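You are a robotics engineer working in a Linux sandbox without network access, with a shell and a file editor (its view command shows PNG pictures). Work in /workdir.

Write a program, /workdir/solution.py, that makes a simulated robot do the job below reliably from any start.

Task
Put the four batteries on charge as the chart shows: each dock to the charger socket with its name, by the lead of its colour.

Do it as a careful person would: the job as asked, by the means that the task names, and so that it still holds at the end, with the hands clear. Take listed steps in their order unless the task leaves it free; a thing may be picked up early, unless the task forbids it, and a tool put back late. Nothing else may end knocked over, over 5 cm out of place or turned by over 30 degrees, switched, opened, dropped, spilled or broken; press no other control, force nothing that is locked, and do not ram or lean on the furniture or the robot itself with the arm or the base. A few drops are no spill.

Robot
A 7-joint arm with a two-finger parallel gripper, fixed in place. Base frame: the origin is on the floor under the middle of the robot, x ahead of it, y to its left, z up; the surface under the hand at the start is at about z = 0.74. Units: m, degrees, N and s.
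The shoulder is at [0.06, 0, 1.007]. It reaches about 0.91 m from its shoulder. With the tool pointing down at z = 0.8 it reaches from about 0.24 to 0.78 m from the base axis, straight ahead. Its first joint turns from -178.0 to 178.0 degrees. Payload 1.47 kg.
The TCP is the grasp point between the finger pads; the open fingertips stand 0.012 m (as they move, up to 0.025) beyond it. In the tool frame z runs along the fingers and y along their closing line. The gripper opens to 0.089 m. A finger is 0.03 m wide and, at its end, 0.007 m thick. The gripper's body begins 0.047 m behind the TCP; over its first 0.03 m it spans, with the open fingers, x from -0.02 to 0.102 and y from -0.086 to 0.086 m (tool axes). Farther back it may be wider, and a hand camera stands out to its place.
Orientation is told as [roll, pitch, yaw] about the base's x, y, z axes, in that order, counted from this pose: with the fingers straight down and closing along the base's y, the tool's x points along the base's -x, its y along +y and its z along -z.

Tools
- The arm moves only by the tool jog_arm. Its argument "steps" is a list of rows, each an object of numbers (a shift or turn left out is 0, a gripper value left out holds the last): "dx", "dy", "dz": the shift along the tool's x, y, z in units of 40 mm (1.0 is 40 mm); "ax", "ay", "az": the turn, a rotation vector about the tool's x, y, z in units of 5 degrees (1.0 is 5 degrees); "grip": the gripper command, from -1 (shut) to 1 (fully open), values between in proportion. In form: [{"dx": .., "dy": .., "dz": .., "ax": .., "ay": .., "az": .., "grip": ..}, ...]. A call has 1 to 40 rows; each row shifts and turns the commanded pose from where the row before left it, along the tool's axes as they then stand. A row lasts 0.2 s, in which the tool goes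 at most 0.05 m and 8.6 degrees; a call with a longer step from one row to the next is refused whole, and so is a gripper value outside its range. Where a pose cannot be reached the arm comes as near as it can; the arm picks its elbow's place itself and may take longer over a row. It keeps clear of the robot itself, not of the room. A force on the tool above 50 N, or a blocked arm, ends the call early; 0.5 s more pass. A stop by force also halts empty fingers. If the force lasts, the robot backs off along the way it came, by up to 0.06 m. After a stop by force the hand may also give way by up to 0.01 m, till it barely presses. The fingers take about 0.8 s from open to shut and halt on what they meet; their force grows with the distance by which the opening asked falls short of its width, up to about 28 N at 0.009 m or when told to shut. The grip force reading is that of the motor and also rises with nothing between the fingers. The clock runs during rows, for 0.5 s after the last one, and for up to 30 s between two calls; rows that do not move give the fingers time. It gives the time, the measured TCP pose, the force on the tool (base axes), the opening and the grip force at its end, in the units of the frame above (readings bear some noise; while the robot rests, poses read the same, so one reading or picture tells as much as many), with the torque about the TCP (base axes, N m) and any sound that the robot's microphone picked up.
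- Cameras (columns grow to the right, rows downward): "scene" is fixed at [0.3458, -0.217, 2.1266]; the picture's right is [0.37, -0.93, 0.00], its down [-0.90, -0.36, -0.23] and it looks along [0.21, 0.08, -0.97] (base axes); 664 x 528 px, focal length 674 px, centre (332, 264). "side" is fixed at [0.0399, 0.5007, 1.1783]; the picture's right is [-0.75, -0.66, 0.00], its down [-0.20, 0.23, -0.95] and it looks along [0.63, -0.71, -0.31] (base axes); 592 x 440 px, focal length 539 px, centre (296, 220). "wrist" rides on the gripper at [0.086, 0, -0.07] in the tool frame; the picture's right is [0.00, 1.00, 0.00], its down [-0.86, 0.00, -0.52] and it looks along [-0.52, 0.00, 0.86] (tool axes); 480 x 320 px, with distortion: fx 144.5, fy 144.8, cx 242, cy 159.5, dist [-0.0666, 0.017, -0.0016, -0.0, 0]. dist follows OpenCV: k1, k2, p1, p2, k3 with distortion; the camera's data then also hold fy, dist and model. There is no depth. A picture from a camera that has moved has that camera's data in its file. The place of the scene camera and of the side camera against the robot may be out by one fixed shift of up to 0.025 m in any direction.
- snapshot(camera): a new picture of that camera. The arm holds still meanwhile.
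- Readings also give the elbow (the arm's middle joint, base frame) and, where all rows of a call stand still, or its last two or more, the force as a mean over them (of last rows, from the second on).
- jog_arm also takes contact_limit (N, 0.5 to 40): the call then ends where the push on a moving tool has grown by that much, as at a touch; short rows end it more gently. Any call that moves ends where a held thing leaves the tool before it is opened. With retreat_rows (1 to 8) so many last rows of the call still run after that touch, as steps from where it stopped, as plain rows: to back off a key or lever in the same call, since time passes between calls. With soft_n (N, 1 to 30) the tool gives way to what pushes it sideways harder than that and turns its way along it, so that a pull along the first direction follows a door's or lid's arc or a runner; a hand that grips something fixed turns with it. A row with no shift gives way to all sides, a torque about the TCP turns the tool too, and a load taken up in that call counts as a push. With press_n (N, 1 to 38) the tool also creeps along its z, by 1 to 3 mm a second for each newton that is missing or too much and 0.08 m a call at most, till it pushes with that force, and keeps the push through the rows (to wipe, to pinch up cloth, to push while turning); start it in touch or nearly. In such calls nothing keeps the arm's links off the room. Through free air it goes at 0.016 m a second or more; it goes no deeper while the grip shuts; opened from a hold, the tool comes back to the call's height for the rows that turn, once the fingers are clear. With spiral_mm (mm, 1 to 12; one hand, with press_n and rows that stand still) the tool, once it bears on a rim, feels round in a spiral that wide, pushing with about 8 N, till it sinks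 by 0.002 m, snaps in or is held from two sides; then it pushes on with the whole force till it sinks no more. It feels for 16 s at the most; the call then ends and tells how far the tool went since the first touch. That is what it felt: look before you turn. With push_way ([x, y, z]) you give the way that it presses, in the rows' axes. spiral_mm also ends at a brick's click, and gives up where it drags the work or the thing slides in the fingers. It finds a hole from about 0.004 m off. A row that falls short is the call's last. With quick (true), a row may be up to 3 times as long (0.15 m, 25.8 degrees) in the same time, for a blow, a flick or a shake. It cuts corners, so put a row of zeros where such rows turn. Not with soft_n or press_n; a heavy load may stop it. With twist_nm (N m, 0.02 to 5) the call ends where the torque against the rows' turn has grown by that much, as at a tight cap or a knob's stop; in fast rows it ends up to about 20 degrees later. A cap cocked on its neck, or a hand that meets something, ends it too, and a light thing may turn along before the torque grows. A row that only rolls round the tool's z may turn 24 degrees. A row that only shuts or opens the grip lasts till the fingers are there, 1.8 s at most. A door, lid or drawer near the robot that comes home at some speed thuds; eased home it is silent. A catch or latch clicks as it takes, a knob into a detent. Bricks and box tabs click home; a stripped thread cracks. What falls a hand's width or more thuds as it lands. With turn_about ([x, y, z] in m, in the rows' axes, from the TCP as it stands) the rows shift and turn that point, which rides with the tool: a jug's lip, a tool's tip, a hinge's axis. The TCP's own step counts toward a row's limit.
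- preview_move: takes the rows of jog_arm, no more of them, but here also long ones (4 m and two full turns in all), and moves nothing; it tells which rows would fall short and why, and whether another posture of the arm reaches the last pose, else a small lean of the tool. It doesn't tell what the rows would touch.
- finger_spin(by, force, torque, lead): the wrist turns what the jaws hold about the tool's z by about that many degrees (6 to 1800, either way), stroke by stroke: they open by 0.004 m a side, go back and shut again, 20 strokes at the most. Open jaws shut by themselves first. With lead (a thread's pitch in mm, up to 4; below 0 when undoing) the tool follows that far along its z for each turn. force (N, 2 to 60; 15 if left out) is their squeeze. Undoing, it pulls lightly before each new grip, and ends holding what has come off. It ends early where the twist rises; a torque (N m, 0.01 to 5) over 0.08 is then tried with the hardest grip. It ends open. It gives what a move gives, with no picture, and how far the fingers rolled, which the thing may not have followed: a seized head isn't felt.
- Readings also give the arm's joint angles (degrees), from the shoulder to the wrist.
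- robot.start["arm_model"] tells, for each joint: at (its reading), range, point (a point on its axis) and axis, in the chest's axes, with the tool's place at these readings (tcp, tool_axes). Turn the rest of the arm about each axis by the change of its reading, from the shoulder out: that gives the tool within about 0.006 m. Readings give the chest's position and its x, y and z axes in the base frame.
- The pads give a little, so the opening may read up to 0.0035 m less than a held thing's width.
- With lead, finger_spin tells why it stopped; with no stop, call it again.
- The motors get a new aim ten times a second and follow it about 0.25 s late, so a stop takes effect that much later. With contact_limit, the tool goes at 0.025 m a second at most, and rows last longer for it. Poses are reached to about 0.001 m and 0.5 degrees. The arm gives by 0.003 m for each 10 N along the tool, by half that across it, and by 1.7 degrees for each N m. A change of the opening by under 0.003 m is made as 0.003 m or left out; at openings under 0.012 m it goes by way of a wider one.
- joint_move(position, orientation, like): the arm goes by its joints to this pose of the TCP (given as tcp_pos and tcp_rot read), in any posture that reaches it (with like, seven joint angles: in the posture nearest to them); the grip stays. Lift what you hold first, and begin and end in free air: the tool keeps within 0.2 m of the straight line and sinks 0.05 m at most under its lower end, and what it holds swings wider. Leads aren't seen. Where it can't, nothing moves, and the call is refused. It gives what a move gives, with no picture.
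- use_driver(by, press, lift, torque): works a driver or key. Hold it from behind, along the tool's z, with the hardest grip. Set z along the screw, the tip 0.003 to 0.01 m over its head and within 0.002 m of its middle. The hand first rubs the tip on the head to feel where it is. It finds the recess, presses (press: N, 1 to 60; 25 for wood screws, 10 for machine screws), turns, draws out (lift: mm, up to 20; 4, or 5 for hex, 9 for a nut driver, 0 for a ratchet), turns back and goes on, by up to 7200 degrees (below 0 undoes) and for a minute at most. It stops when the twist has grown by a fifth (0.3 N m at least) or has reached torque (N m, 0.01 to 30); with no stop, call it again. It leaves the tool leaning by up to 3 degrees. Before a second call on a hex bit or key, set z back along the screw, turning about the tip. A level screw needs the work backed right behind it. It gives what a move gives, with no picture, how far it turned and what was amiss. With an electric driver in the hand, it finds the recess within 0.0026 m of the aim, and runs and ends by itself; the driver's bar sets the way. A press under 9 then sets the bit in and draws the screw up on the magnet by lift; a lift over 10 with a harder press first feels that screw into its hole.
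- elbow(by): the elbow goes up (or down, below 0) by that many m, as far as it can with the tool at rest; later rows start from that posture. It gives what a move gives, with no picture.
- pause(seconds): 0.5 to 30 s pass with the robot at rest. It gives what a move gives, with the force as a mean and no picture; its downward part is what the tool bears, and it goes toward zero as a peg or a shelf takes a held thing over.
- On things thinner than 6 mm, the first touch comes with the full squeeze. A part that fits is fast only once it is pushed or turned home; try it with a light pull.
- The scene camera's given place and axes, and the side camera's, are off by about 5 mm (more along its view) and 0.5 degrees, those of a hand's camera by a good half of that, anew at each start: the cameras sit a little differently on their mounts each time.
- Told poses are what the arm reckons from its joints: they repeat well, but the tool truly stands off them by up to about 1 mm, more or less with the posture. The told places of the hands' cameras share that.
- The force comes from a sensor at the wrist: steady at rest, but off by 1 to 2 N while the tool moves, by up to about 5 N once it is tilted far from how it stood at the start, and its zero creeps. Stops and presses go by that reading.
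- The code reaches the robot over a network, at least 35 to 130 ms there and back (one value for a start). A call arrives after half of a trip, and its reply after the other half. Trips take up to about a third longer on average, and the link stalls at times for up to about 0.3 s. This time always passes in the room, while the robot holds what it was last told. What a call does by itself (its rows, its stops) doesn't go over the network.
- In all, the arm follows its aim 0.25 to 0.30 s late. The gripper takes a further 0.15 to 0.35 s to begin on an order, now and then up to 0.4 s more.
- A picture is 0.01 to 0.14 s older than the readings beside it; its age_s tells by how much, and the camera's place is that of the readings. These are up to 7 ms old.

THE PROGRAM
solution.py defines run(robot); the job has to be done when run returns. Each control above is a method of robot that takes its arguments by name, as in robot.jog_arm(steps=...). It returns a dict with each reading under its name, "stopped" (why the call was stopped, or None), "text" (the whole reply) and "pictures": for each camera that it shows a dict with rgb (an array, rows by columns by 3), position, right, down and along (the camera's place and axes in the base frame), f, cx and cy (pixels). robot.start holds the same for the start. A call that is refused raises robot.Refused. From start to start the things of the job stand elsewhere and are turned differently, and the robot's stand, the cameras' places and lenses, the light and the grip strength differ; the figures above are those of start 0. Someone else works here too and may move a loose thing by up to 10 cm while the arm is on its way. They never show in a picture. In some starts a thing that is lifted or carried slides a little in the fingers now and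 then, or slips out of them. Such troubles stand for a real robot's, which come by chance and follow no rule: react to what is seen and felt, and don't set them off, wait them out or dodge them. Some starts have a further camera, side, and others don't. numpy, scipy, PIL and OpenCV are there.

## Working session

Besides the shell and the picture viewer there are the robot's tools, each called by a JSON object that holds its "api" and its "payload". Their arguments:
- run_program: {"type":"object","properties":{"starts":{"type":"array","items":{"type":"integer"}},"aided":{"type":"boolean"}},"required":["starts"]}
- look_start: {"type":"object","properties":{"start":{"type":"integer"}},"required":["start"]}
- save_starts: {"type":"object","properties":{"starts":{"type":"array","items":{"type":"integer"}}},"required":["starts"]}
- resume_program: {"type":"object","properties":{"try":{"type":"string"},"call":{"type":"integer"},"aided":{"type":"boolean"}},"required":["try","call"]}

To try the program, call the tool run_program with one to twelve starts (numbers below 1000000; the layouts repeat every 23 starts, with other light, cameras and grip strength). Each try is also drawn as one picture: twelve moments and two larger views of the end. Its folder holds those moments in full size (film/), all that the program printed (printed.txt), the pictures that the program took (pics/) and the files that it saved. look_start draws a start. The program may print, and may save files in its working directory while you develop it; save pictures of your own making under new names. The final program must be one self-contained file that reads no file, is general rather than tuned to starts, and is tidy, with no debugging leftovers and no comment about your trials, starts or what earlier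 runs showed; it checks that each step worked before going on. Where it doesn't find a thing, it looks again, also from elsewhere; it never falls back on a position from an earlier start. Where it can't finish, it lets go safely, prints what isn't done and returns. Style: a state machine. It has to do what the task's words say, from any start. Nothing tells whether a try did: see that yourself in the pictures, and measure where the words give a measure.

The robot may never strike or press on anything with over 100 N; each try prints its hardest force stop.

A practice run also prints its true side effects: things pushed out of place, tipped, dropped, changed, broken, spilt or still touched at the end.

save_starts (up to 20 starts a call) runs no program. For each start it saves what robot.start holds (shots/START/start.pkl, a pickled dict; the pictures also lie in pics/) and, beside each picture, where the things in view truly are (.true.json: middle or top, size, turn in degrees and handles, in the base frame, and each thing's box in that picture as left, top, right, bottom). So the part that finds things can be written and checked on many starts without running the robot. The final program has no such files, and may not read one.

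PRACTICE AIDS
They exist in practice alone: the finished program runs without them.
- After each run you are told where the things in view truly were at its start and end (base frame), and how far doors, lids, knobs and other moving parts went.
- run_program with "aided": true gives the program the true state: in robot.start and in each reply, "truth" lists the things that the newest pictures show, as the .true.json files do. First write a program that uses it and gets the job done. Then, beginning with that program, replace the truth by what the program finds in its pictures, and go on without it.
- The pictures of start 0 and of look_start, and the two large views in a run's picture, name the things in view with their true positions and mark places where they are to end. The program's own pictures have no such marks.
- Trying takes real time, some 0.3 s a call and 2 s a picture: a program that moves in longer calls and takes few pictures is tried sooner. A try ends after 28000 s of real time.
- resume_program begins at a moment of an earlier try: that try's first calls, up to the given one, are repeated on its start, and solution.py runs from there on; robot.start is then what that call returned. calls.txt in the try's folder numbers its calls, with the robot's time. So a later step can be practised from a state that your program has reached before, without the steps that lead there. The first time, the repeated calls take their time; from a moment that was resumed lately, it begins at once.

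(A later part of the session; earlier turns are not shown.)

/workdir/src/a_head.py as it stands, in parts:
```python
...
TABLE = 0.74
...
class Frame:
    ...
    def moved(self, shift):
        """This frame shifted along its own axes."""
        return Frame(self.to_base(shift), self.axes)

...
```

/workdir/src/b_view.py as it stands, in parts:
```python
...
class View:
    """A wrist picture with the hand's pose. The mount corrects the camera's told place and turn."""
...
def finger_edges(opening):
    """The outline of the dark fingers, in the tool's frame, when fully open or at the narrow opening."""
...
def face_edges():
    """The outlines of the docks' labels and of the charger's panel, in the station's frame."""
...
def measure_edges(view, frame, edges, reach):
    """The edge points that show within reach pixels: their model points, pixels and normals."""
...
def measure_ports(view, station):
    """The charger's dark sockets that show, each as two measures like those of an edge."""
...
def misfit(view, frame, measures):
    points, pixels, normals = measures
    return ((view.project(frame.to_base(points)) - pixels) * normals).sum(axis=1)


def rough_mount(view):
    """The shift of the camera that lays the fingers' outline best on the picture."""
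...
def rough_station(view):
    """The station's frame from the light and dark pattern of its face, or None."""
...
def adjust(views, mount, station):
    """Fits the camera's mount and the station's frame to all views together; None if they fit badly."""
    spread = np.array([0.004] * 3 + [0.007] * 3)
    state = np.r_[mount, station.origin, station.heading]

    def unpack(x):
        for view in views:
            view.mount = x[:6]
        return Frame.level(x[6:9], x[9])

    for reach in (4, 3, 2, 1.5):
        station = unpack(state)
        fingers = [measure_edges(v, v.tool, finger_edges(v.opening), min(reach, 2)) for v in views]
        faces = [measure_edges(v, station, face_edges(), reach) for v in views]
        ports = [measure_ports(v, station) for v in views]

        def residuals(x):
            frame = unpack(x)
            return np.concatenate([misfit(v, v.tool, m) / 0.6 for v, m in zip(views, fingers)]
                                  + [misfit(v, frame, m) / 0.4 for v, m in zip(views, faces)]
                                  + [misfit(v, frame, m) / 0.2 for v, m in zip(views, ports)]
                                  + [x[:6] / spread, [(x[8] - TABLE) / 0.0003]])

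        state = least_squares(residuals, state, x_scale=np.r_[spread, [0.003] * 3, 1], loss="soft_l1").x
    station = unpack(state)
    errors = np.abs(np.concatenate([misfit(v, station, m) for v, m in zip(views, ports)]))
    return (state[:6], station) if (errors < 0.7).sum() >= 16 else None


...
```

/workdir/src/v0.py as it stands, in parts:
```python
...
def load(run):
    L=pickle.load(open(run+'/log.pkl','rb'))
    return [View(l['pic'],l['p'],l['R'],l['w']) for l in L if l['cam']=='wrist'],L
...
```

```bash
cd /workdir; cat src/c_plug.py
```

```text
# ------------------------------------------------------------------------------------------- plugs

@dataclass
class Plug:
    colour: str
    frame: Frame
    match: float


def other_colours(source, colour):
    return np.max([mask for name, mask in source.colours.items() if name != colour], axis=0)


def outline(view, frame, pixels):
    """How fully a plug's body in this frame would cover each of the pixels."""
    points = view.project(frame.to_base(corners(PLUG_HALF)))
    hull = points[cv2.convexHull(points.astype(np.float32), returnPoints=False)[:, 0]]
    sides = np.roll(hull, -1, axis=0) - hull
    normals = sides[:, ::-1] * [1, -1] / (np.linalg.norm(sides, axis=1, keepdims=True) + 1e-9)
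    distance = (pixels @ normals.T - (hull * normals).sum(axis=1)).max(axis=1)
    return 1 / (1 + np.exp(np.clip(distance / 0.45, -30, 30)))


def tail_score(view, mask, frame):
    """How much there is of a black sleeve and of a cable behind this frame's plug."""
    sleeve = view.at(view.value, frame.to_base(grid(np.linspace(-0.021, -0.016, 4), [-0.001, 0.001], 0.002)), 255)
    ray = grid(np.linspace(-0.006, -0.022, 6), 0, -0.002)
    cable = max(view.at(mask, frame.to_base(ray @ turn("z", angle).T - [SLEEVE_END, 0, 0]), 0).mean()
                for angle in range(-40, 41, 8))
    return 1.5 * (1 - min(sleeve.mean() / view.wood.max(), 1.0)) + min(2 * cable, 1.0)


def fit_plug(view, colour, mask, point):
    """The plug that lies on the table near this point. What another lead covers does not count."""
    rows, columns = np.nonzero(view.cover(point + corners(np.array([0.02, 0.02, 0.007])), 1))
    pixels, seen = np.stack([columns, rows], -1), mask[rows, columns]
    weights = 1 - 0.9 * cv2.dilate(other_colours(view, colour), np.ones((3, 3)))[rows, columns]

    def frame_of(x):
        return Frame.level([x[0], x[1], point[2]], x[2])

    def residuals(x):
        return weights * (outline(view, frame_of(x), pixels) - seen)

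    starts = sorted(([*point[:2], heading] for heading in range(0, 180, 15)), key=lambda x: (residuals(x) ** 2).sum())
    best = min((least_squares(residuals, x, x_scale=[0.001, 0.001, 5], max_nfev=20) for x in starts[:3]),
               key=lambda result: result.cost).x
    covered = outline(view, frame_of(best), pixels)
    match = (weights * covered * seen).sum() / max((np.sqrt(weights) * covered ** 2).sum(), 1e-6)
    ways = [frame_of(best), frame_of(best + [0, 0, 180])]
    return Plug(colour, max(ways, key=lambda frame: tail_score(view, mask, frame)), float(match))


def socket_frame(station, y):
    """The frame of a plug that is home in the socket at this place."""
    return Frame(station.to_base([-PLUG_HALF[0], y, SOCKET_Z]), station.axes)


def station_cover(view, station, taken):
    """The pixels that show the station or the plugs in the sockets at the places taken."""
    mask = np.zeros(view.value.shape, bool)
    ends = np.linspace(-STATION_HALF, STATION_HALF, 13)
    for span in zip(ends, ends[1:]):
        mask |= view.cover(station.to_base(grid([-0.002, STATION_DEPTH], span, [0, 0.07])))
    for y in taken:
        mask |= view.cover(socket_frame(station, y).to_base(corners(PLUG_HALF + [0.005, 0.002, 0.002])), 1)
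    return mask


def find_plugs(view, station, colour, taken):
    """The loose plugs of one colour that the view shows."""
    mask = view.colours[colour] * ~station_cover(view, station, taken)
    places = station.to_base(grid(MAP_X, MAP_Y, PLUG_HALF[2]))
    disc = cv2.getStructuringElement(cv2.MORPH_ELLIPSE, (9, 9)).astype(np.float32)
    fullness = cv2.filter2D(view.at(mask, places, 0), -1, disc / disc.sum())
    blobs, count = ndimage.label(fullness > 0.62)
    labels = sorted(range(1, count + 1), key=lambda label: -fullness[blobs == label].max())
    plugs = []
    for label in labels[:4]:
        rest = np.where(blobs == label, fullness, 0)
        for _ in range(2):
            if rest.max() > 0:
                plugs.append(fit_plug(view, colour, mask, places[rest > 0.97 * rest.max()][0]))
                inside = np.abs(plugs[-1].frame.from_base(places)) < PLUG_HALF + 0.005
                rest[inside.all(axis=-1)] = 0
    return distinct([plug for plug in plugs if plug.match > 0.62], 0.012)


def distinct(plugs, distance):
    """The best matching of every group of plugs that lie within this distance of each other."""
    kept = []
    for plug in sorted(plugs, key=lambda plug: -plug.match):
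        if all(np.linalg.norm(plug.frame.origin - other.frame.origin) > distance for other in kept):
            kept.append(plug)
    return kept


def find_along(view, colour, frame, front):
    """How far along the frame's x a plug lies from it, judged behind x = front; None if none is there."""
    strip = grid(np.arange(-0.026, front, 0.0005), np.linspace(-0.004, 0.004, 5), PLUG_HALF[2])
    pixels = view.project(frame.to_base(strip)).reshape(-1, 2)
    seen = sample(view.colours[colour], pixels, 0)
    seen = np.minimum(seen / max(np.percentile(seen, 80), 0.5), 1)
    shifts = np.arange(-0.011, 0.0081, 0.0002)
    errors = [((outline(view, frame.moved([shift, 0, 0]), pixels) - seen) ** 2).mean() for shift in shifts]
    return float(shifts[np.argmin(errors)]) if min(errors) < 0.12 and seen.mean() > 0.2 else None


def seat_gap(view, station, colour, y):
    """How far a plug of this colour stands off the face at this socket; None if none sticks in it."""
    shift = find_along(view, colour, socket_frame(station, y), 0.003)
    return None if shift is None else -shift


# ------------------------------------------------------------------------------------------- table

@dataclass
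class CablePoint:
    frame: Frame
    length: float
    shown: bool


class Table:
    """What several views show of the table, as maps in the station's frame."""

    def __init__(self, views, station, taken):
        self.station = station
        self.cells = grid(MAP_X, MAP_Y, 0.002)
        places = station.to_base(self.cells)
        pixels = [view.project(places) for view in views]
        merits = [(sample((view.hidden | station_cover(view, station, taken)).astype(np.float32), uv, 1) < 0.01)
                  / np.linalg.norm(places - view.camera.origin, axis=-1) for view, uv in zip(views, pixels)]
        best, self.shown = np.argmax(merits, axis=0), np.max(merits, axis=0) > 0

        def mosaic(images):
            layers = np.array([sample(image, uv, 0) for image, uv in zip(images, pixels)])
            return np.take_along_axis(layers, best[None], 0)[0] * self.shown

        self.colours = {colour: mosaic([view.colours[colour] for view in views]) for colour in COLOURS}
        self.clutter = np.where(self.shown, mosaic([view.clutter for view in views]), np.float32(0.5))
        self.heights = self._heights(*(mosaic([view.chroma[k] for view in views]) for k in (0, 1)))

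    def _heights(self, red, blue):
        """The heights of what the hand must keep clear of: bulky things, the station and the walls."""
        plain = np.max(list(self.colours.values()), axis=0) < 0.2
        disc = cv2.getStructuringElement(cv2.MORPH_ELLIPSE, (17, 17))
        bulky = cv2.morphologyEx(((np.hypot(red, blue) > 0.3) & (red > 0) & plain).astype(np.uint8),
                                 cv2.MORPH_OPEN, disc)
        heights = np.minimum(1.5 * MAP_STEP * cv2.distanceTransform(bulky, cv2.DIST_L2, 3), 0.12) - (bulky == 0)
        x, y = self.cells[..., 0], np.abs(self.cells[..., 1])
        board = y < STATION_HALF + 0.01
        heights[board & (x > -BOARD_LIP - 0.002)] = 0.016
        heights[board & (x > -0.005)] = 0.088
        heights[board & (x > 0) & (y > PANEL_HALF - 0.01)] = 0.122
        heights[board & (x > 0.03) & (y > PANEL_HALF - 0.01)] = 0.155
        rows = self.shown & (x > -0.25) & (x < -0.02)
        grey = (rows & plain & (blue > 0.12)).sum(axis=0) > 0.6 * np.maximum(rows.sum(axis=0), 20)
        grey = ndimage.binary_opening(grey, np.ones(12))
        for side in (1, -1):
            if (grey & (side * MAP_Y > 0.1)).any():
                heights[:, side * MAP_Y > np.abs(MAP_Y[grey & (side * MAP_Y > 0.1)]).min() - WALL_MARGIN] = 9
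        return heights.astype(np.float32)

    def at(self, layer, points, outside=0.0):
        local = self.station.from_base(points)
        return sample(layer, (local[..., 1::-1] - [MAP_Y[0], MAP_X[0]]) / MAP_STEP, outside)

    def is_clear(self, *path):
        """Whether the hand, at a narrow opening, passes through these frames without meeting anything."""
        frames = [a.toward(b, share) for a, b in zip(path, path[1:]) for share in np.arange(0, 1, 0.2)] + [path[-1]]
        points = np.array([frame.to_base(HAND_POINTS) for frame in frames])
        return bool((points[..., 2] - TABLE > self.at(self.heights, points, -1)).all())

    def foreign(self, colour):
        """The clutter without the lead of this colour."""
        return self.clutter * (1 - ramp(cv2.dilate(self.colours[colour], np.ones((5, 5))), 0.1, 0.3))

    def trace(self, plug, length):
        """The cable's course from the plug on. Each frame's x points back toward the plug."""
        mask, step = self.colours[plug.colour], 0.005
        frame = plug.frame.moved([-SLEEVE_END, 0, -0.0045])
        ray, across = grid(np.linspace(-0.004, -0.014, 5), 0, 0), grid(0, np.linspace(-0.004, 0.004, 9), 0)
        course, lost = [], 0
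        while len(course) * step < length and lost < 5:
            options = [Frame.level(frame.origin, frame.heading + angle) for angle in range(-36, 37, 6)]
            scores = self.at(mask, np.array([option.to_base(ray) for option in options])).mean(axis=1)
            scores = (scores + 0.25) * np.cos(np.radians(np.arange(-36, 37, 6)) * 0.7)
            frame = options[scores.argmax()].moved([-step, 0, 0])
            profile = self.at(mask, frame.to_base(across))
            shown = profile.max() > 0.12
            if shown:
                frame = frame.moved(profile @ across / profile.sum())
            lost = 0 if shown else lost + 1
            course.append(CablePoint(frame, (len(course) + 1) * step, shown))
        return course[:len(course) - lost]

    def lying_on(self, plug):
        """The colours of the leads that cross over this plug's half of its cable."""
        course = [point.frame for point in self.trace(plug, CABLE_LENGTH / 2)]
        if not course:
            return set()
        points = np.array([frame.to_base(grid([0.0025, 0.00125, 0, -0.00125], 0, 0)) for frame in course])
        own = self.at(self.colours[plug.colour], points)
        return {colour for colour in COLOURS if (self.at(self.colours[colour], points) > own + 0.12).any()}
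```

```bash
cd /workdir; cat src/d_arm.py src/e_job.py src/z_dev.py
```

```text
# --------------------------------------------------------------------------------------------- arm

class Arm:
    """The robot's controls in terms of frames."""

    FINGERS_DOWN = np.diag([-1.0, 1.0, -1.0])

    def __init__(self, robot):
        self.robot = robot
        self.grip = 1.0
        self._take(robot.start)

    def _take(self, reply):
        self.reply = reply
        self.tool = Frame(np.array(reply["tcp_pos"], float), turn("xyz", reply["tcp_rot"]) @ self.FINGERS_DOWN)
        self.opening = reply["width"]
        return reply["stopped"]

    def _rows(self, start, end, step):
        shift = end.origin - start.origin
        spin = Rotation.from_matrix(start.axes.T @ end.axes).as_rotvec()
        count = int(max(1, np.ceil(np.linalg.norm(shift) / step), np.ceil(np.degrees(np.linalg.norm(spin)) / 7)))
        rows = []
        for i in range(count):
            axes = start.axes @ Rotation.from_rotvec(spin * i / count).as_matrix()
            values = np.r_[axes.T @ shift / 0.04, np.degrees(spin) / 5] / count
            rows.append(dict(zip(("dx", "dy", "dz", "ax", "ay", "az"), values.tolist()), grip=self.grip))
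        return rows

    def move(self, *path, step=0.035, **options):
        """Goes through the frames in straight lines. Tells whether it got there without being stopped."""
        rows = [row for a, b in zip((self.tool,) + path, path) for row in self._rows(a, b, step)]
        for i in range(0, len(rows), 40):
            if self._take(self.robot.jog_arm(steps=rows[i:i + 40], **options)):
                return False
        return np.linalg.norm(self.tool.origin - path[-1].origin) < 0.005

    def shifted(self, shift):
        return Frame(self.tool.origin + shift, self.tool.axes)

    def jaws(self, opening):
        self.grip = float(np.clip(2 * opening / FULL_OPENING - 1, -1, 1))
        self._take(self.robot.jog_arm(steps=[{"grip": self.grip}] * 2))

    def press(self, way, force, spiral=None):
        options = {"spiral_mm": spiral} if spiral else {}
        self._take(self.robot.jog_arm(steps=[{"grip": self.grip}] * 10, press_n=force,
                                      push_way=(self.tool.axes.T @ way).tolist(), **options))

    def settle(self, pose):
        """Goes to the pose with the elbow up and the joints near the middle of their ranges."""
        angles = Rotation.from_matrix(pose.axes @ self.FINGERS_DOWN).as_euler("xyz", degrees=True)
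        try:
            self._take(self.robot.joint_move(position=pose.origin.tolist(), orientation=angles.tolist(),
                                             like=[0, 5, 0, 125, 0, 30, 0]))
        except self.robot.Refused:
            return False
        return True

    def look(self, mount=None, wood=None):
        return View(self.robot.snapshot(camera="wrist")["pictures"]["wrist"], self.tool, self.opening, mount, wood)


# --------------------------------------------------------------------------------------------- job

GRIP_BACK, GRIP_Z = 0.013, 0.0297
TRAVEL_Z = 0.10


def clutter_map(view, plug):
    """Whatever is not bare table around the plug, in the plug's frame, a millimetre a cell."""
    red, blue = view.chroma
    strange = np.maximum(ramp(np.hypot(red, blue), 0.25, 0.45), 1 - ramp(view.value / view.wood.max(), 0.2, 0.35))
    strange = strange.astype(np.float32) * ~view.cover(plug.frame.to_base(corners(PLUG_HALF)), 2)
    cells = grid(np.arange(-0.022, 0.0145, 0.001), np.arange(-0.035, 0.0355, 0.001), -0.004)
    clutter = view.at(strange, plug.frame.to_base(cells), 0)
    clutter[(np.abs(cells[..., 1]) < 0.006)] = 0
    return cells, clutter


def plan_grasp(view, plug):
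    cells, clutter = clutter_map(view, plug)
    options = []
    for opening in (0.019, 0.022, 0.025, 0.028):
        play = (opening - 0.019) / 2
        for offset in np.arange(-play, play + 1e-4, 0.0015):
            swept = np.abs(cells[..., 1] - offset) < opening / 2 + 0.008
            options.append((clutter[swept].sum() + 1500 * (abs(offset) - play), opening, offset))
    return min(options)


class Job:
    def __init__(self, robot):
        self.arm = Arm(robot)
        self.mount = self.wood = self.station = self.wiring = None
        self.seated = set()
        self.tries = 0

    def pose(self, x, y, z, heading=0.0, tilt=TILT):
        return Frame(self.station.to_base([x, y, z]), hand(self.station.heading + heading, tilt))

    def look(self):
        return self.arm.look(self.mount, self.wood)

    def travel(self, pose):
        here = self.arm.tool
        height = TABLE + TRAVEL_Z
        path = [Frame(np.r_[f.origin[:2], height], f.axes) for f in (here, pose) if f.origin[2] < height - 0.005]
        return self.arm.move(*path, pose)

    def prepare(self):
        arm = self.arm
        roll = -np.sign(arm.reply["joint angles"][6]) * 90
        arm.move(Frame(np.array([0.42, np.clip(arm.tool.origin[1], -0.1, 0.1), 1.03]), arm.tool.axes @ turn("z", roll)))
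        first = Frame(np.array([0.5, 0, 0.96]), hand(0, 25))
        arm.move(first)
        arm.settle(first)
        return self.find_station

    def find_station(self):
        views = [self.look()]
        mount = views[0].mount = rough_mount(views[0])
        self.station = rough_station(views[0])
        self.arm.move(self.pose(-0.14, 0, 0.13, tilt=22))
        views.append(self.look())
        self.arm.jaws(NARROW_OPENING)
        for y in (-0.12, 0, 0.12):
            self.arm.move(self.pose(-0.125, y, 0.07))
            views.append(self.look())
        self.mount, self.station = adjust(views, mount, self.station)
        self.wood = wood_colour(views[0], self.station)
        for view in views:
            view.wood = self.wood
        self.wiring = read_station(views, self.station)
        note("station", self.station.origin, self.station.heading, self.wiring)
        return self.survey

    def survey(self):
        self.tries += 1
        self.travel(self.pose(-0.19, 0, 0.17, tilt=17))
        view = self.look()
        loose = {c: find_plugs(view, self.station, c, self.seated)[:2] for c in COLOURS}
        note("survey", {c: [(*self.station.from_base(p.frame.origin)[:2], p.frame.heading, p.match) for p in ps] for c, ps in loose.items()})
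        todo = {c: [y for y in self.wiring[c] if y not in self.seated] for c in COLOURS}
        todo = {c: ys for c, ys in todo.items() if ys and loose[c]}
        if not todo or self.tries > 12:
            return self.park

        def rank(c):
            lo, hi = sorted(self.wiring[c])
            others = [self.station.from_base(p.frame.origin) for k in todo if k != c for p in loose[k]]
            return (len(todo[c]), sum(lo - 0.03 < p[1] < hi + 0.03 and p[0] > -0.17 for p in others))

        colour = min(todo, key=rank)
        plugs, ys = loose[colour], sorted(todo[colour])
        if len(ys) == 2 and len(plugs) == 2:
            plugs.sort(key=lambda p: self.station.from_base(p.frame.origin)[1])
            k = int(np.mean(ys) > np.mean([self.station.from_base(p.frame.origin)[1] for p in plugs]))
        else:
            k = 0
        self.plug, self.socket = plugs[k], ys[k]
        return self.grasp

    def grasp(self):
        arm = self.arm
        x, y, _ = self.station.from_base(self.plug.frame.origin)
        self.travel(self.pose(min(x - 0.065, -0.07), max(y, -0.21), 0.085))
        view = self.look()
        plugs = find_plugs(view, self.station, self.plug.colour, self.seated)
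        plugs = [p for p in plugs if np.linalg.norm(p.frame.origin - self.plug.frame.origin) < 0.02]
        if not plugs:
            return self.survey
        plug = plugs[0]
        cost, opening, offset = plan_grasp(view, plug)
        note("grasp", plug.colour, plug.frame.origin, plug.frame.heading, plug.match, cost, opening, offset)
        if self.station.from_base(plug.frame.origin)[1] < -0.235:
            note("too near the wall")
            return self.park
        point = np.r_[plug.frame.to_base([-GRIP_BACK, offset, 0])[:2], TABLE + GRIP_Z]
        axes = hand(plug.frame.heading)
        arm.jaws(opening)
        arm.move(Frame(point + [0, 0, 0.05], axes), Frame(point + [0, 0, 0.022], axes))
        arm.move(Frame(point, axes), contact_limit=4)
        arm.jaws(0)
        self.drop = arm.tool.origin[2] - TABLE - PLUG_HALF[2]
        self.look()
        if not 0.011 < arm.opening < 0.0145:
            arm.jaws(0.025)
            arm.move(arm.shifted([0, 0, 0.04]))
            arm.jaws(NARROW_OPENING)
            return self.survey
        return self.carry

    def carry(self):
        arm = self.arm
        z = SOCKET_Z + self.drop
        x = -PIN_TIP - GRIP_BACK
        ok = arm.move(arm.shifted([0, 0, 0.05]), self.pose(x - 0.03, self.socket, z + 0.022), self.pose(x - 0.012, self.socket, z), contact_limit=7)
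        self.look()
        if not ok:
            return self.put_down
        return self.insert

    def insert(self):
        arm = self.arm
        z = SOCKET_Z + self.drop
        x = -PIN_TIP - GRIP_BACK
        arm.move(self.pose(x - 0.003, self.socket, z), step=0.005)
        arm.press(self.station.axes[:, 0], 22, 4)
        if "snap" in arm.reply["text"]:
            self.seated.add(self.socket)
            arm.jaws(0.023)
            arm.move(arm.shifted(-0.04 * arm.tool.axes[:, 2]), self.pose(-0.10, self.socket, 0.10))
            arm.jaws(NARROW_OPENING)
            self.look()
            return self.survey
        self.look()
        arm.move(self.pose(x - 0.06, self.socket, z), contact_limit=15)
        return self.put_down

    def put_down(self):
        arm = self.arm
        arm.move(Frame(np.r_[arm.tool.origin[:2], TABLE + GRIP_Z + 0.002], arm.tool.axes), contact_limit=4)
        arm.jaws(NARROW_OPENING)
        return self.survey

    def park(self):
        self.travel(self.pose(-0.2, 0, 0.2))
        note("seated", sorted(self.seated))


def run(robot):
    state = Job(robot).prepare
    while state:
        state = state()


# ---- development wrapper
import pickle as _pk, sys as _sys
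_LOG = []; _F = []
def _fmt(a):
    if isinstance(a, (float, np.floating)): return f"{a:.4g}"
    if isinstance(a, dict): return "{" + " ".join(f"{k}:{_fmt(v)}" for k, v in a.items()) + "}"
    if isinstance(a, (list, tuple, set, np.ndarray)): return "[" + " ".join(_fmt(v) for v in a) + "]"
    return str(a)
def note(*a):
    _F.append(" ".join(_fmt(x) for x in a))
class _Proxy:
    def __init__(s, robot): s._r = robot; s.start = robot.start; s.Refused = robot.Refused; s.n = 0; s.last = robot.start
    def __getattr__(s, name):
        def call(**kw):
            f = _sys._getframe(1); names = []
            while f and len(names) < 4: names.append(f.f_code.co_name); f = f.f_back
            r = getattr(s._r, name)(**kw); s.n += 1
            who = "<".join(names[:3])
            if name == "snapshot":
                k = s.last
                _LOG.append(dict(tag=f"{s.n} {names[2]}", cam=kw["camera"], pic=r["pictures"][kw["camera"]], p=np.array(k["tcp_pos"]), R=turn("xyz", k["tcp_rot"]) @ np.diag([-1., 1, -1]), w=k["width"], truth=r.get("truth"), n=s.n))
                note(f"#{s.n} pic {len(_LOG)-1}", who)
            elif "tcp_pos" in r:
                s.last = r
                heard = [l for l in r["text"].split("\n") if "heard" in l or "first touch" in l]
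                note(f"#{s.n}", names[0], f"t{r['time']:.0f}", r["tcp_pos"], r["tcp_rot"], "F", r["contact_force"], "w", r["width"], r["finger_force"], "q", [int(q) for q in r["joint angles"]], r["stopped"] or "", *heard)
            return r
        return call
_run = run
def run(robot):
    try:
        _run(_Proxy(robot))
    finally:
        open("notes.txt", "w").write("\n".join(_F) + "\n")
        _pk.dump(_LOG, open("log.pkl", "wb"))
```

```bash
cd /workdir; cat src/t10.py; cat dev/notes.py dev/sheet.py dev/multi.py; ls dev runs shots tmp; cat src/x2.py
```

```text
import pickle,time,sys
exec(open('src/a_head.py').read()+open('src/b_view.py').read()+open('src/c_plug.py').read())
np.set_printoptions(precision=2,suppress=True,linewidth=200)
ims=[]; cal={}
for s in range(12):
    L=[l for l in pickle.load(open(f'runs/006_start{s}/log.pkl','rb')) if l['cam']=='wrist']
    V=[View(l['pic'],Frame(l['p'],l['R']),l['w']) for l in L]
    V[0].mount=mount=rough_mount(V[0]); st=rough_station(V[0])
    mount,st=adjust([V[k] for k in (0,1,4,5,6)],mount,st); wood=wood_colour(V[0],st)
    for v in V: v.mount=mount; v.wood=wood
    cal[s]=(mount,st.origin,st.heading,wood)
    t=time.time(); T=Table([V[7],V[0]],st,[]); t1=time.time()-t
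    pal=dict(red=(255,40,40),blue=(60,100,255),yellow=(255,230,0),green=(0,220,60))
    im=np.zeros(T.shown.shape+(3,),np.float32)+(T.clutter*90)[...,None]
    im[...,0]+=np.clip(T.heights,0,0.2)*600; im[...,2]+=(T.heights>1)*80
    for c in COLOURS: im=im*(1-T.colours[c][...,None])+T.colours[c][...,None]*pal[c]
    im=np.ascontiguousarray(np.clip(im,0,255).astype(np.uint8)); on={}
    for c in COLOURS:
        P=find_plugs(V[7],st,c,[])
        if len(P)!=2: print('count',s,c,len(P))
        for p in P:
            on.setdefault(c,set()).update(T.lying_on(p))
            for q in T.trace(p,0.14)[::2]:
                l=st.from_base(q.frame.origin); cv2.circle(im,(int(round((l[1]-MAP_Y[0])/MAP_STEP)),int(round((l[0]-MAP_X[0])/MAP_STEP))),0,(255,255,255),-1)
    im=np.ascontiguousarray(im[::-1,::-1][60:330,70:550]); cv2.putText(im,str(s),(3,14),0,0.5,(255,255,255),1); ims.append(im)
    print(s,{k:v for k,v in on.items() if v},'wall',MAP_Y[T.heights[0]>1].max() if (T.heights[0]>1).any() else None,round(t1,2),round(time.time()-t,2))
pickle.dump(cal,open('tmp/cal.pkl','wb'))
cv2.imwrite('tmp/sheet.png',np.vstack([np.hstack(ims[i:i+3]) for i in range(0,12,3)])[...,::-1])
import sys,re
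# compact view of notes.txt: notes.py RUN [from to]
L=open(sys.argv[1]+'/notes.txt').read().split('\n'); lo,hi=(int(sys.argv[2]),int(sys.argv[3])) if len(sys.argv)>3 else (None,None); n=0
for l in L:
    m=re.match(r'#(\d+)',l)
    if m: n=int(m.group(1))
    if lo is not None:
        if lo<=n<=hi: print(re.sub(r' q \[[^\]]*\]','',l)[:330] if len(sys.argv)<5 else l)
    elif not m and not l.startswith('survey'): print(f'({n})',l[:200])
    elif m and ' pic ' not in l and (not re.search(r'q \[[^\]]*\] *$',l)): print(re.sub(r' q \[[^\]]*\]','',l)[:300])
import pickle,sys,cv2,numpy as np
L=pickle.load(open(sys.argv[1]+'/log.pkl','rb'))
idx=[int(i) for i in sys.argv[2].split(',')] if len(sys.argv)>2 and sys.argv[2]!='all' else [i for i,l in enumerate(L) if l['cam']=='wrist']
sc=float(sys.argv[3]) if len(sys.argv)>3 else 1.0
nc=int(sys.argv[4]) if len(sys.argv)>4 else 3
crop=[int(v) for v in sys.argv[5].split(',')] if len(sys.argv)>5 else None
ims=[]
for i in idx:
    im=L[i]['pic']['rgb']
    if crop: im=im[crop[1]:crop[3],crop[0]:crop[2]]
    im=cv2.resize(im,None,fx=sc,fy=sc,interpolation=cv2.INTER_CUBIC)
    cv2.putText(im,f"{i} {L[i].get('tag','')}",(5,18),0,0.55,(255,255,255),2); ims.append(im)
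H=max(i.shape[0] for i in ims); W=max(i.shape[1] for i in ims)
out=np.zeros((H*((len(ims)+nc-1)//nc),W*nc,3),np.uint8)
for k,im in enumerate(ims): out[k//nc*H:k//nc*H+im.shape[0],k%nc*W:k%nc*W+im.shape[1]]=im
cv2.imwrite('/workdir/tmp/sheet.png',out[...,::-1])
import pickle,sys,cv2,numpy as np
pre=sys.argv[1]; starts=[int(s) for s in sys.argv[2].split(',')]; k=int(sys.argv[3]); sc=float(sys.argv[4]); nc=int(sys.argv[5])
crop=[int(v) for v in sys.argv[6].split(',')] if len(sys.argv)>6 else None
ims=[]
for s in starts:
    L=pickle.load(open(f'{pre}{s}/log.pkl','rb'))
    im=L[k]['pic']['rgb']
    if crop: im=im[crop[1]:crop[3],crop[0]:crop[2]]
    im=cv2.resize(im,None,fx=sc,fy=sc,interpolation=cv2.INTER_CUBIC)
    cv2.putText(im,f"{s}",(5,18),0,0.55,(255,255,255),2); ims.append(im)
H=max(i.shape[0] for i in ims); W=max(i.shape[1] for i in ims)
out=np.zeros((H*((len(ims)+nc-1)//nc),W*nc,3),np.uint8)
for k,im in enumerate(ims): out[k//nc*H:k//nc*H+im.shape[0],k%nc*W:k%nc*W+im.shape[1]]=im
cv2.imwrite('/workdir/tmp/sheet.png',out[...,::-1])
dev:
base.py
cam.py
e1.py
e2.py
e3.py
e4.py
multi.py
notes.py
sheet.py

runs:
003_start0
004_start0
005_start0
006_start0
006_start1
006_start10
006_start11
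006_start2
006_start3
006_start4
006_start5
006_start6
006_start7
006_start8
006_start9
007_start0
007_start1
007_start7
008_start0
009_start0

shots:
0
1
10
11
12
13
14
15
16
17
18
19
2
20
21
22
23
24
25
26
27
28
29
3
30
31
4
5
6
7
8
9

tmp:
cal.pkl
corr0.npy
fit1.pkl
fit2.pkl
front.png
m.py
m2.py
m3.py
m4.py
m5.py
r1.py
r2.py
r3.py
s1.png
s_a.png
s_b.png
sc0.png
sc1.png
sc2.png
sheet.png
side.png
top.png
wr.png
def note(*a): pass
def run(robot):
    a=Arm(robot); a.grip=-1
    for dy,dz in [(0,0),(1.5,0),(-2.5,0),(0,1.5),(0,-1.5),(0,2.5),(0,-2.5),(0,4),(4,0)]:
        p=np.array([0.677,-0.1104+dy/1000,0.7999+dz/1000])
        a.move(Frame(p-[0.008,0,0],hand(0)),step=0.005); a.move(Frame(p,hand(0)),step=0.005)
        z=np.array(a.reply['contact_force']); out=[]; n=0
        print('offset',dy,dz,'at',np.round((a.tool.origin-[0.68,-0.1104,0.7999])*1000,1))
        for i in range(8):
            d=a.tool.axes.T@[0.002,0,0]/0.04; n+=1
            a._take(robot.jog_arm(steps=[dict(dx=d[0],dy=d[1],dz=d[2],grip=-1),dict(grip=-1),dict(grip=-1)]))
            f=np.array(a.reply['contact_force'])-z; e=(a.tool.origin-[0.68,-0.1104,0.7999])*1000
            if i: out.append('%.1f,%.1f,%.1f|%.0f,%.0f,%.0f'%(*e,*f))
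            if f[0]<-11: break
        print('   ','  '.join(out),a.reply['tcp_rot'])
        d=a.tool.axes.T@[-0.002*n-0.006,0,0]/0.04/4
        a._take(robot.jog_arm(steps=[dict(dx=d[0],dy=d[1],dz=d[2],grip=-1)]*4))
```

View /workdir/start0/pics/000_scene.png

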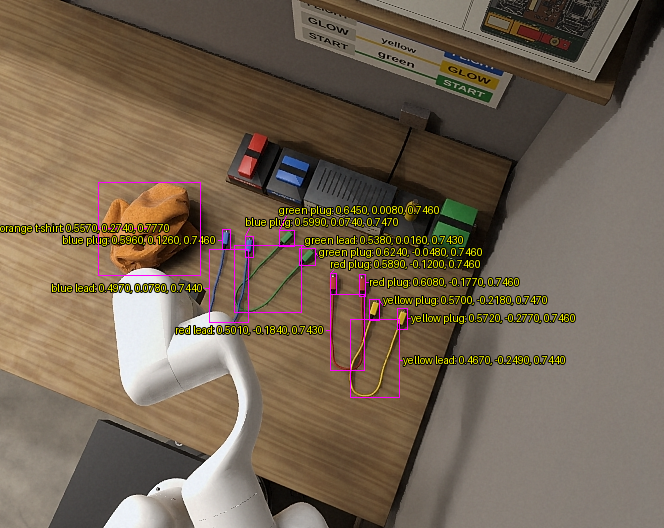

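```bash
cd /workdir; cat > src/t11.py <<'EOF'
import pickle,time,sys
exec(open('src/a_head.py').read()+open('src/b_view.py').read()+open('src/c_plug.py').read())
np.set_printoptions(precision=2,suppress=True,linewidth=200)
for s in range(12):
    L=[l for l in pickle.load(open(f'runs/006_start{s}/log.pkl','rb')) if l['cam']=='wrist']
    V=[View(l['pic'],Frame(l['p'],l['R']),l['w']) for l in L]
    m=rough_mount(V[0])
    for v in V: v.mount=m
    out=[]
    for k in (0,1,5):
        st=rough_station(V[k]); out.append(None if st is None else np.r_[st.origin[:2]*1000,st.heading])
    print(s,m[:3]*1000,*out, [ (np.round(V[k].tool.origin,2), round(V[k].opening,3)) for k in (0,1,4,5,6)] if s==0 else '')
EOF
OMP_NUM_THREADS=1 python3 src/t11.py; python3 - <<'EOF'
import pickle,numpy as np
np.set_printoptions(precision=2,suppress=True,linewidth=200)
c=pickle.load(open('/workdir/tmp/cal.pkl','rb'))
for s,v in c.items(): print(s,v[0][:3]*1000,np.degrees(v[0][3:]),v[1]*1000,v[2])
EOF
```

```text
0 [ 0. -1. -4.] [714. -92.   0.] [714. -92.   0.] [714. -92.   0.] [(array([ 0.5 , -0.  ,  0.96]), 0.089), (array([ 0.55, -0.08,  0.87]), 0.089), (array([ 0.6 , -0.2 ,  0.81]), 0.03), (array([ 0.59, -0.08,  0.8 ]), 0.03), (array([0.6 , 0.04, 0.81]), 0.03)]
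1 [1. 1. 2.] [716.  10.   0.] [716.  13.   0.] [714.  13.   0.] 
2 [-1. -2.  4.] [718. -92.   0.] [718. -89.   0.] [714. -89.   0.] 
3 [-3.  1.  4.] [ 716. -140.    0.] [ 716. -140.    0.] [ 716. -140.    0.] 
4 [-1. -4.  4.] [716. -92.   0.] [716. -92.   0.] [716. -89.   0.] 
5 [-2.  0.  2.] [716. -92.   0.] [716. -92.   0.] [716. -92.   0.] 
6 [ 1.  2. -2.] [714. -92.   0.] [716. -92.   0.] [714. -89.   0.] 
7 [0. 3. 8.] [720. -89.   0.] [718. -89.   0.] [716. -89.   0.] 
8 [1. 1. 2.] [718. -92.   0.] [718. -92.   0.] [716. -89.   0.] 
9 [2. 3. 6.] [718.  13.   0.] [716.  13.   0.] [716.  13.   0.] 
10 [ 0.  1. -4.] [718. -92.   0.] [718. -92.   0.] [716. -92.   0.] 
11 [ 0.  0. -6.] [718. -89.   0.] [716. -89.   0.] [714. -89.   0.] 
0 [-0.16 -0.65 -4.64] [ 0.37  0.03 -0.12] [715.17 -90.71 739.49] -0.054482238022647275
1 [1.93 1.83 1.86] [ 0.35 -0.22  0.28] [715.22  10.41 739.55] -0.009205078905793173
2 [-0.36 -1.62  3.4 ] [ 0.03 -0.12  0.09] [715.4  -90.11 739.88] -0.07482551685251536
3 [-2.59  2.19  3.81] [ 0.4  -0.18  0.28] [ 715.65 -140.3   739.98] -0.07326693082845026
4 [-1.43 -3.02  3.79] [ 0.55 -0.01  0.07] [715.76 -90.41 740.55] -0.014231274766002494
5 [-2.66 -0.4   2.71] [-0.16 -0.08 -0.3 ] [715.98 -89.28 740.16] 0.03228344541876043
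6 [ 0.35  3.1  -2.59] [0.56 0.04 0.01] [715.34 -89.74 739.83] 0.01291936760065329
7 [-0.14  2.07  7.74] [-0.37  0.34  0.21] [715.62 -89.63 740.09] 0.013024471214323572
8 [1.71 0.45 0.79] [-0.26 -0.3  -0.02] [715.87 -89.77 739.73] 0.003260974708442927
9 [0.76 3.38 6.37] [-0.06  0.4   0.17] [715.9   11.93 740.09] 0.19136521948451474
10 [-0.55  0.89 -3.8 ] [-0.05  0.15 -0.09] [716.52 -90.14 740.24] -0.0064491661433310025
11 [ 0.6  -0.69 -4.93] [-0.24  0.02  0.25] [715.35 -90.86 739.65] -0.07367419341075448
```

```bash
cd /workdir; python3 - <<'EOF'
import re
s=open('src/b_view.py').read()
old=s[s.index('    for reach in (4, 3, 2, 1.5):'):s.index('    station = unpack(state)\n    errors')]
new='''    for reach in (6, 4, 3, 2, 1.5):
        station = unpack(state)
        fingers = [measure_edges(v, v.tool, finger_edges(v.opening), min(reach, 2)) for v in views]
        faces = [measure_edges(v, station, face_edges(), reach) for v in views]
        ports = [measure_ports(v, station) for v in views]

        def residuals(x):
            frame = unpack(x)
            return np.concatenate([misfit(v, v.tool, m) / 0.6 for v, m in zip(views, fingers)]
                                  + [misfit(v, frame, m) / 0.4 for v, m in zip(views, faces)]
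                                  + [misfit(v, frame, m) / 0.2 for v, m in zip(views, ports) if reach < 4]
                                  + [x[:6] / spread, [(x[8] - TABLE) / 0.0003]])

        state = least_squares(residuals, state, x_scale=np.r_[spread, [0.003] * 3, 1], loss="soft_l1").x
'''
s=s.replace(old,new); open('src/b_view.py','w').write(s)
EOF
cat > src/t11.py <<'EOF'
import pickle,time,sys
exec(open('src/a_head.py').read()+open('src/b_view.py').read()+open('src/c_plug.py').read())
np.set_printoptions(precision=2,suppress=True,linewidth=200)
rng=np.random.default_rng(0)
for s in range(int(sys.argv[1]),12,2):
    L=[l for l in pickle.load(open(f'runs/006_start{s}/log.pkl','rb')) if l['cam']=='wrist']
    V=[View(l['pic'],Frame(l['p'],l['R']),l['w']) for l in L]
    m=rough_mount(V[0])
    for v in V: v.mount=m
    st=rough_station(V[5]); out=[]
    t=time.time()
    for k in range(5):
        d=np.r_[rng.uniform(-.005,.005,2),0]*(k>0)
        r=adjust([V[k] for k in (0,1,4,5,6)],m,st.moved(d))
        out.append(None if r is None else np.r_[r[1].origin[:2]*1000,r[0][2]*1000])
    print(s,*out,round((time.time()-t)/5,1))
EOF
(OMP_NUM_THREADS=1 python3 src/t11.py 0 & OMP_NUM_THREADS=1 python3 src/t11.py 1; wait)
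```

```text
0 [715.22 -90.71  -4.93] [715.22 -90.71  -4.93] [715.22 -90.71  -4.93] [715.22 -90.71  -4.93] [715.22 -90.71  -4.93] 0.2
2 [715.44 -90.11   3.08] [715.44 -90.11   3.08] [715.44 -90.11   3.08] [715.44 -90.11   3.08] [715.44 -90.11   3.08] 0.2
4 [715.8  -90.41   3.5 ] [715.81 -90.4    3.47] [715.8  -90.41   3.5 ] [718.34 -92.11   2.91] [715.81 -90.4    3.47] 0.2
6 [715.38 -89.74  -2.91] [715.38 -89.74  -2.91] [715.38 -89.74  -2.91] [715.38 -89.74  -2.91] [715.38 -89.74  -2.91] 0.2
8 [715.89 -89.79   0.47] [715.89 -89.79   0.47] [715.89 -89.79   0.47] [715.89 -89.79   0.47] [715.89 -89.79   0.47] 0.2
10 [716.55 -90.17  -4.16] [716.55 -90.17  -4.16] [716.55 -90.17  -4.16] [716.55 -90.17  -4.16] [716.55 -90.17  -4.16] 0.2
1 [715.25  10.4    1.56] [715.25  10.4    1.57] [715.25  10.4    1.57] [715.25  10.4    1.56] [715.25  10.4    1.56] 0.2
3 [ 715.68 -140.33    3.46] [ 715.68 -140.33    3.46] [ 715.68 -140.33    3.46] [ 715.68 -140.33    3.46] [ 715.68 -140.33    3.46] 0.2
5 [716.02 -89.29   2.37] [716.03 -89.3    2.37] [716.02 -89.29   2.37] [716.02 -89.29   2.37] [716.02 -89.3    2.37] 0.2
7 [715.68 -89.6    7.37] [715.68 -89.6    7.37] [715.68 -89.6    7.37] [715.68 -89.6    7.37] [715.68 -89.6    7.37] 0.2
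9 [715.97  11.94   6.  ] [715.97  11.94   5.99] [715.97  11.94   5.99] [715.97  11.94   5.99] [715.97  11.94   6.  ] 0.2
11 [715.38 -90.86  -5.23] [715.38 -90.86  -5.23] [715.38 -90.86  -5.23] [715.38 -90.86  -5.23] [715.38 -90.86  -5.23] 0.2
```

```bash
cd /workdir; sed -i 's/st=rough_station(V\[0\])/V[5].mount=mount; st=rough_station(V[5])/' src/t10.py; OMP_NUM_THREADS=1 python3 src/t10.py
```

```text
0 {'red': {'yellow'}, 'green': {'blue'}} wall -0.2834999999999998 0.07 0.55
1 {} wall -0.2849999999999998 0.07 0.62
2 {'red': {'green'}, 'green': {'red'}} wall -0.2834999999999998 0.06 0.68
3 {} wall -0.2834999999999998 0.06 0.56
4 {} wall -0.2849999999999998 0.06 0.73
5 {'red': {'green'}, 'green': {'red'}} wall -0.2834999999999998 0.06 0.55
6 {'yellow': {'red'}} wall -0.2834999999999998 0.06 0.52
7 {'red': {'green'}} wall -0.2834999999999998 0.06 0.7
8 {} wall -0.2834999999999998 0.06 0.53
9 {'yellow': {'red'}} wall -0.2849999999999998 0.06 0.62
10 {} wall -0.2834999999999998 0.07 0.56
11 {'red': {'yellow'}, 'yellow': {'red'}} wall -0.2849999999999998 0.06 0.56
```

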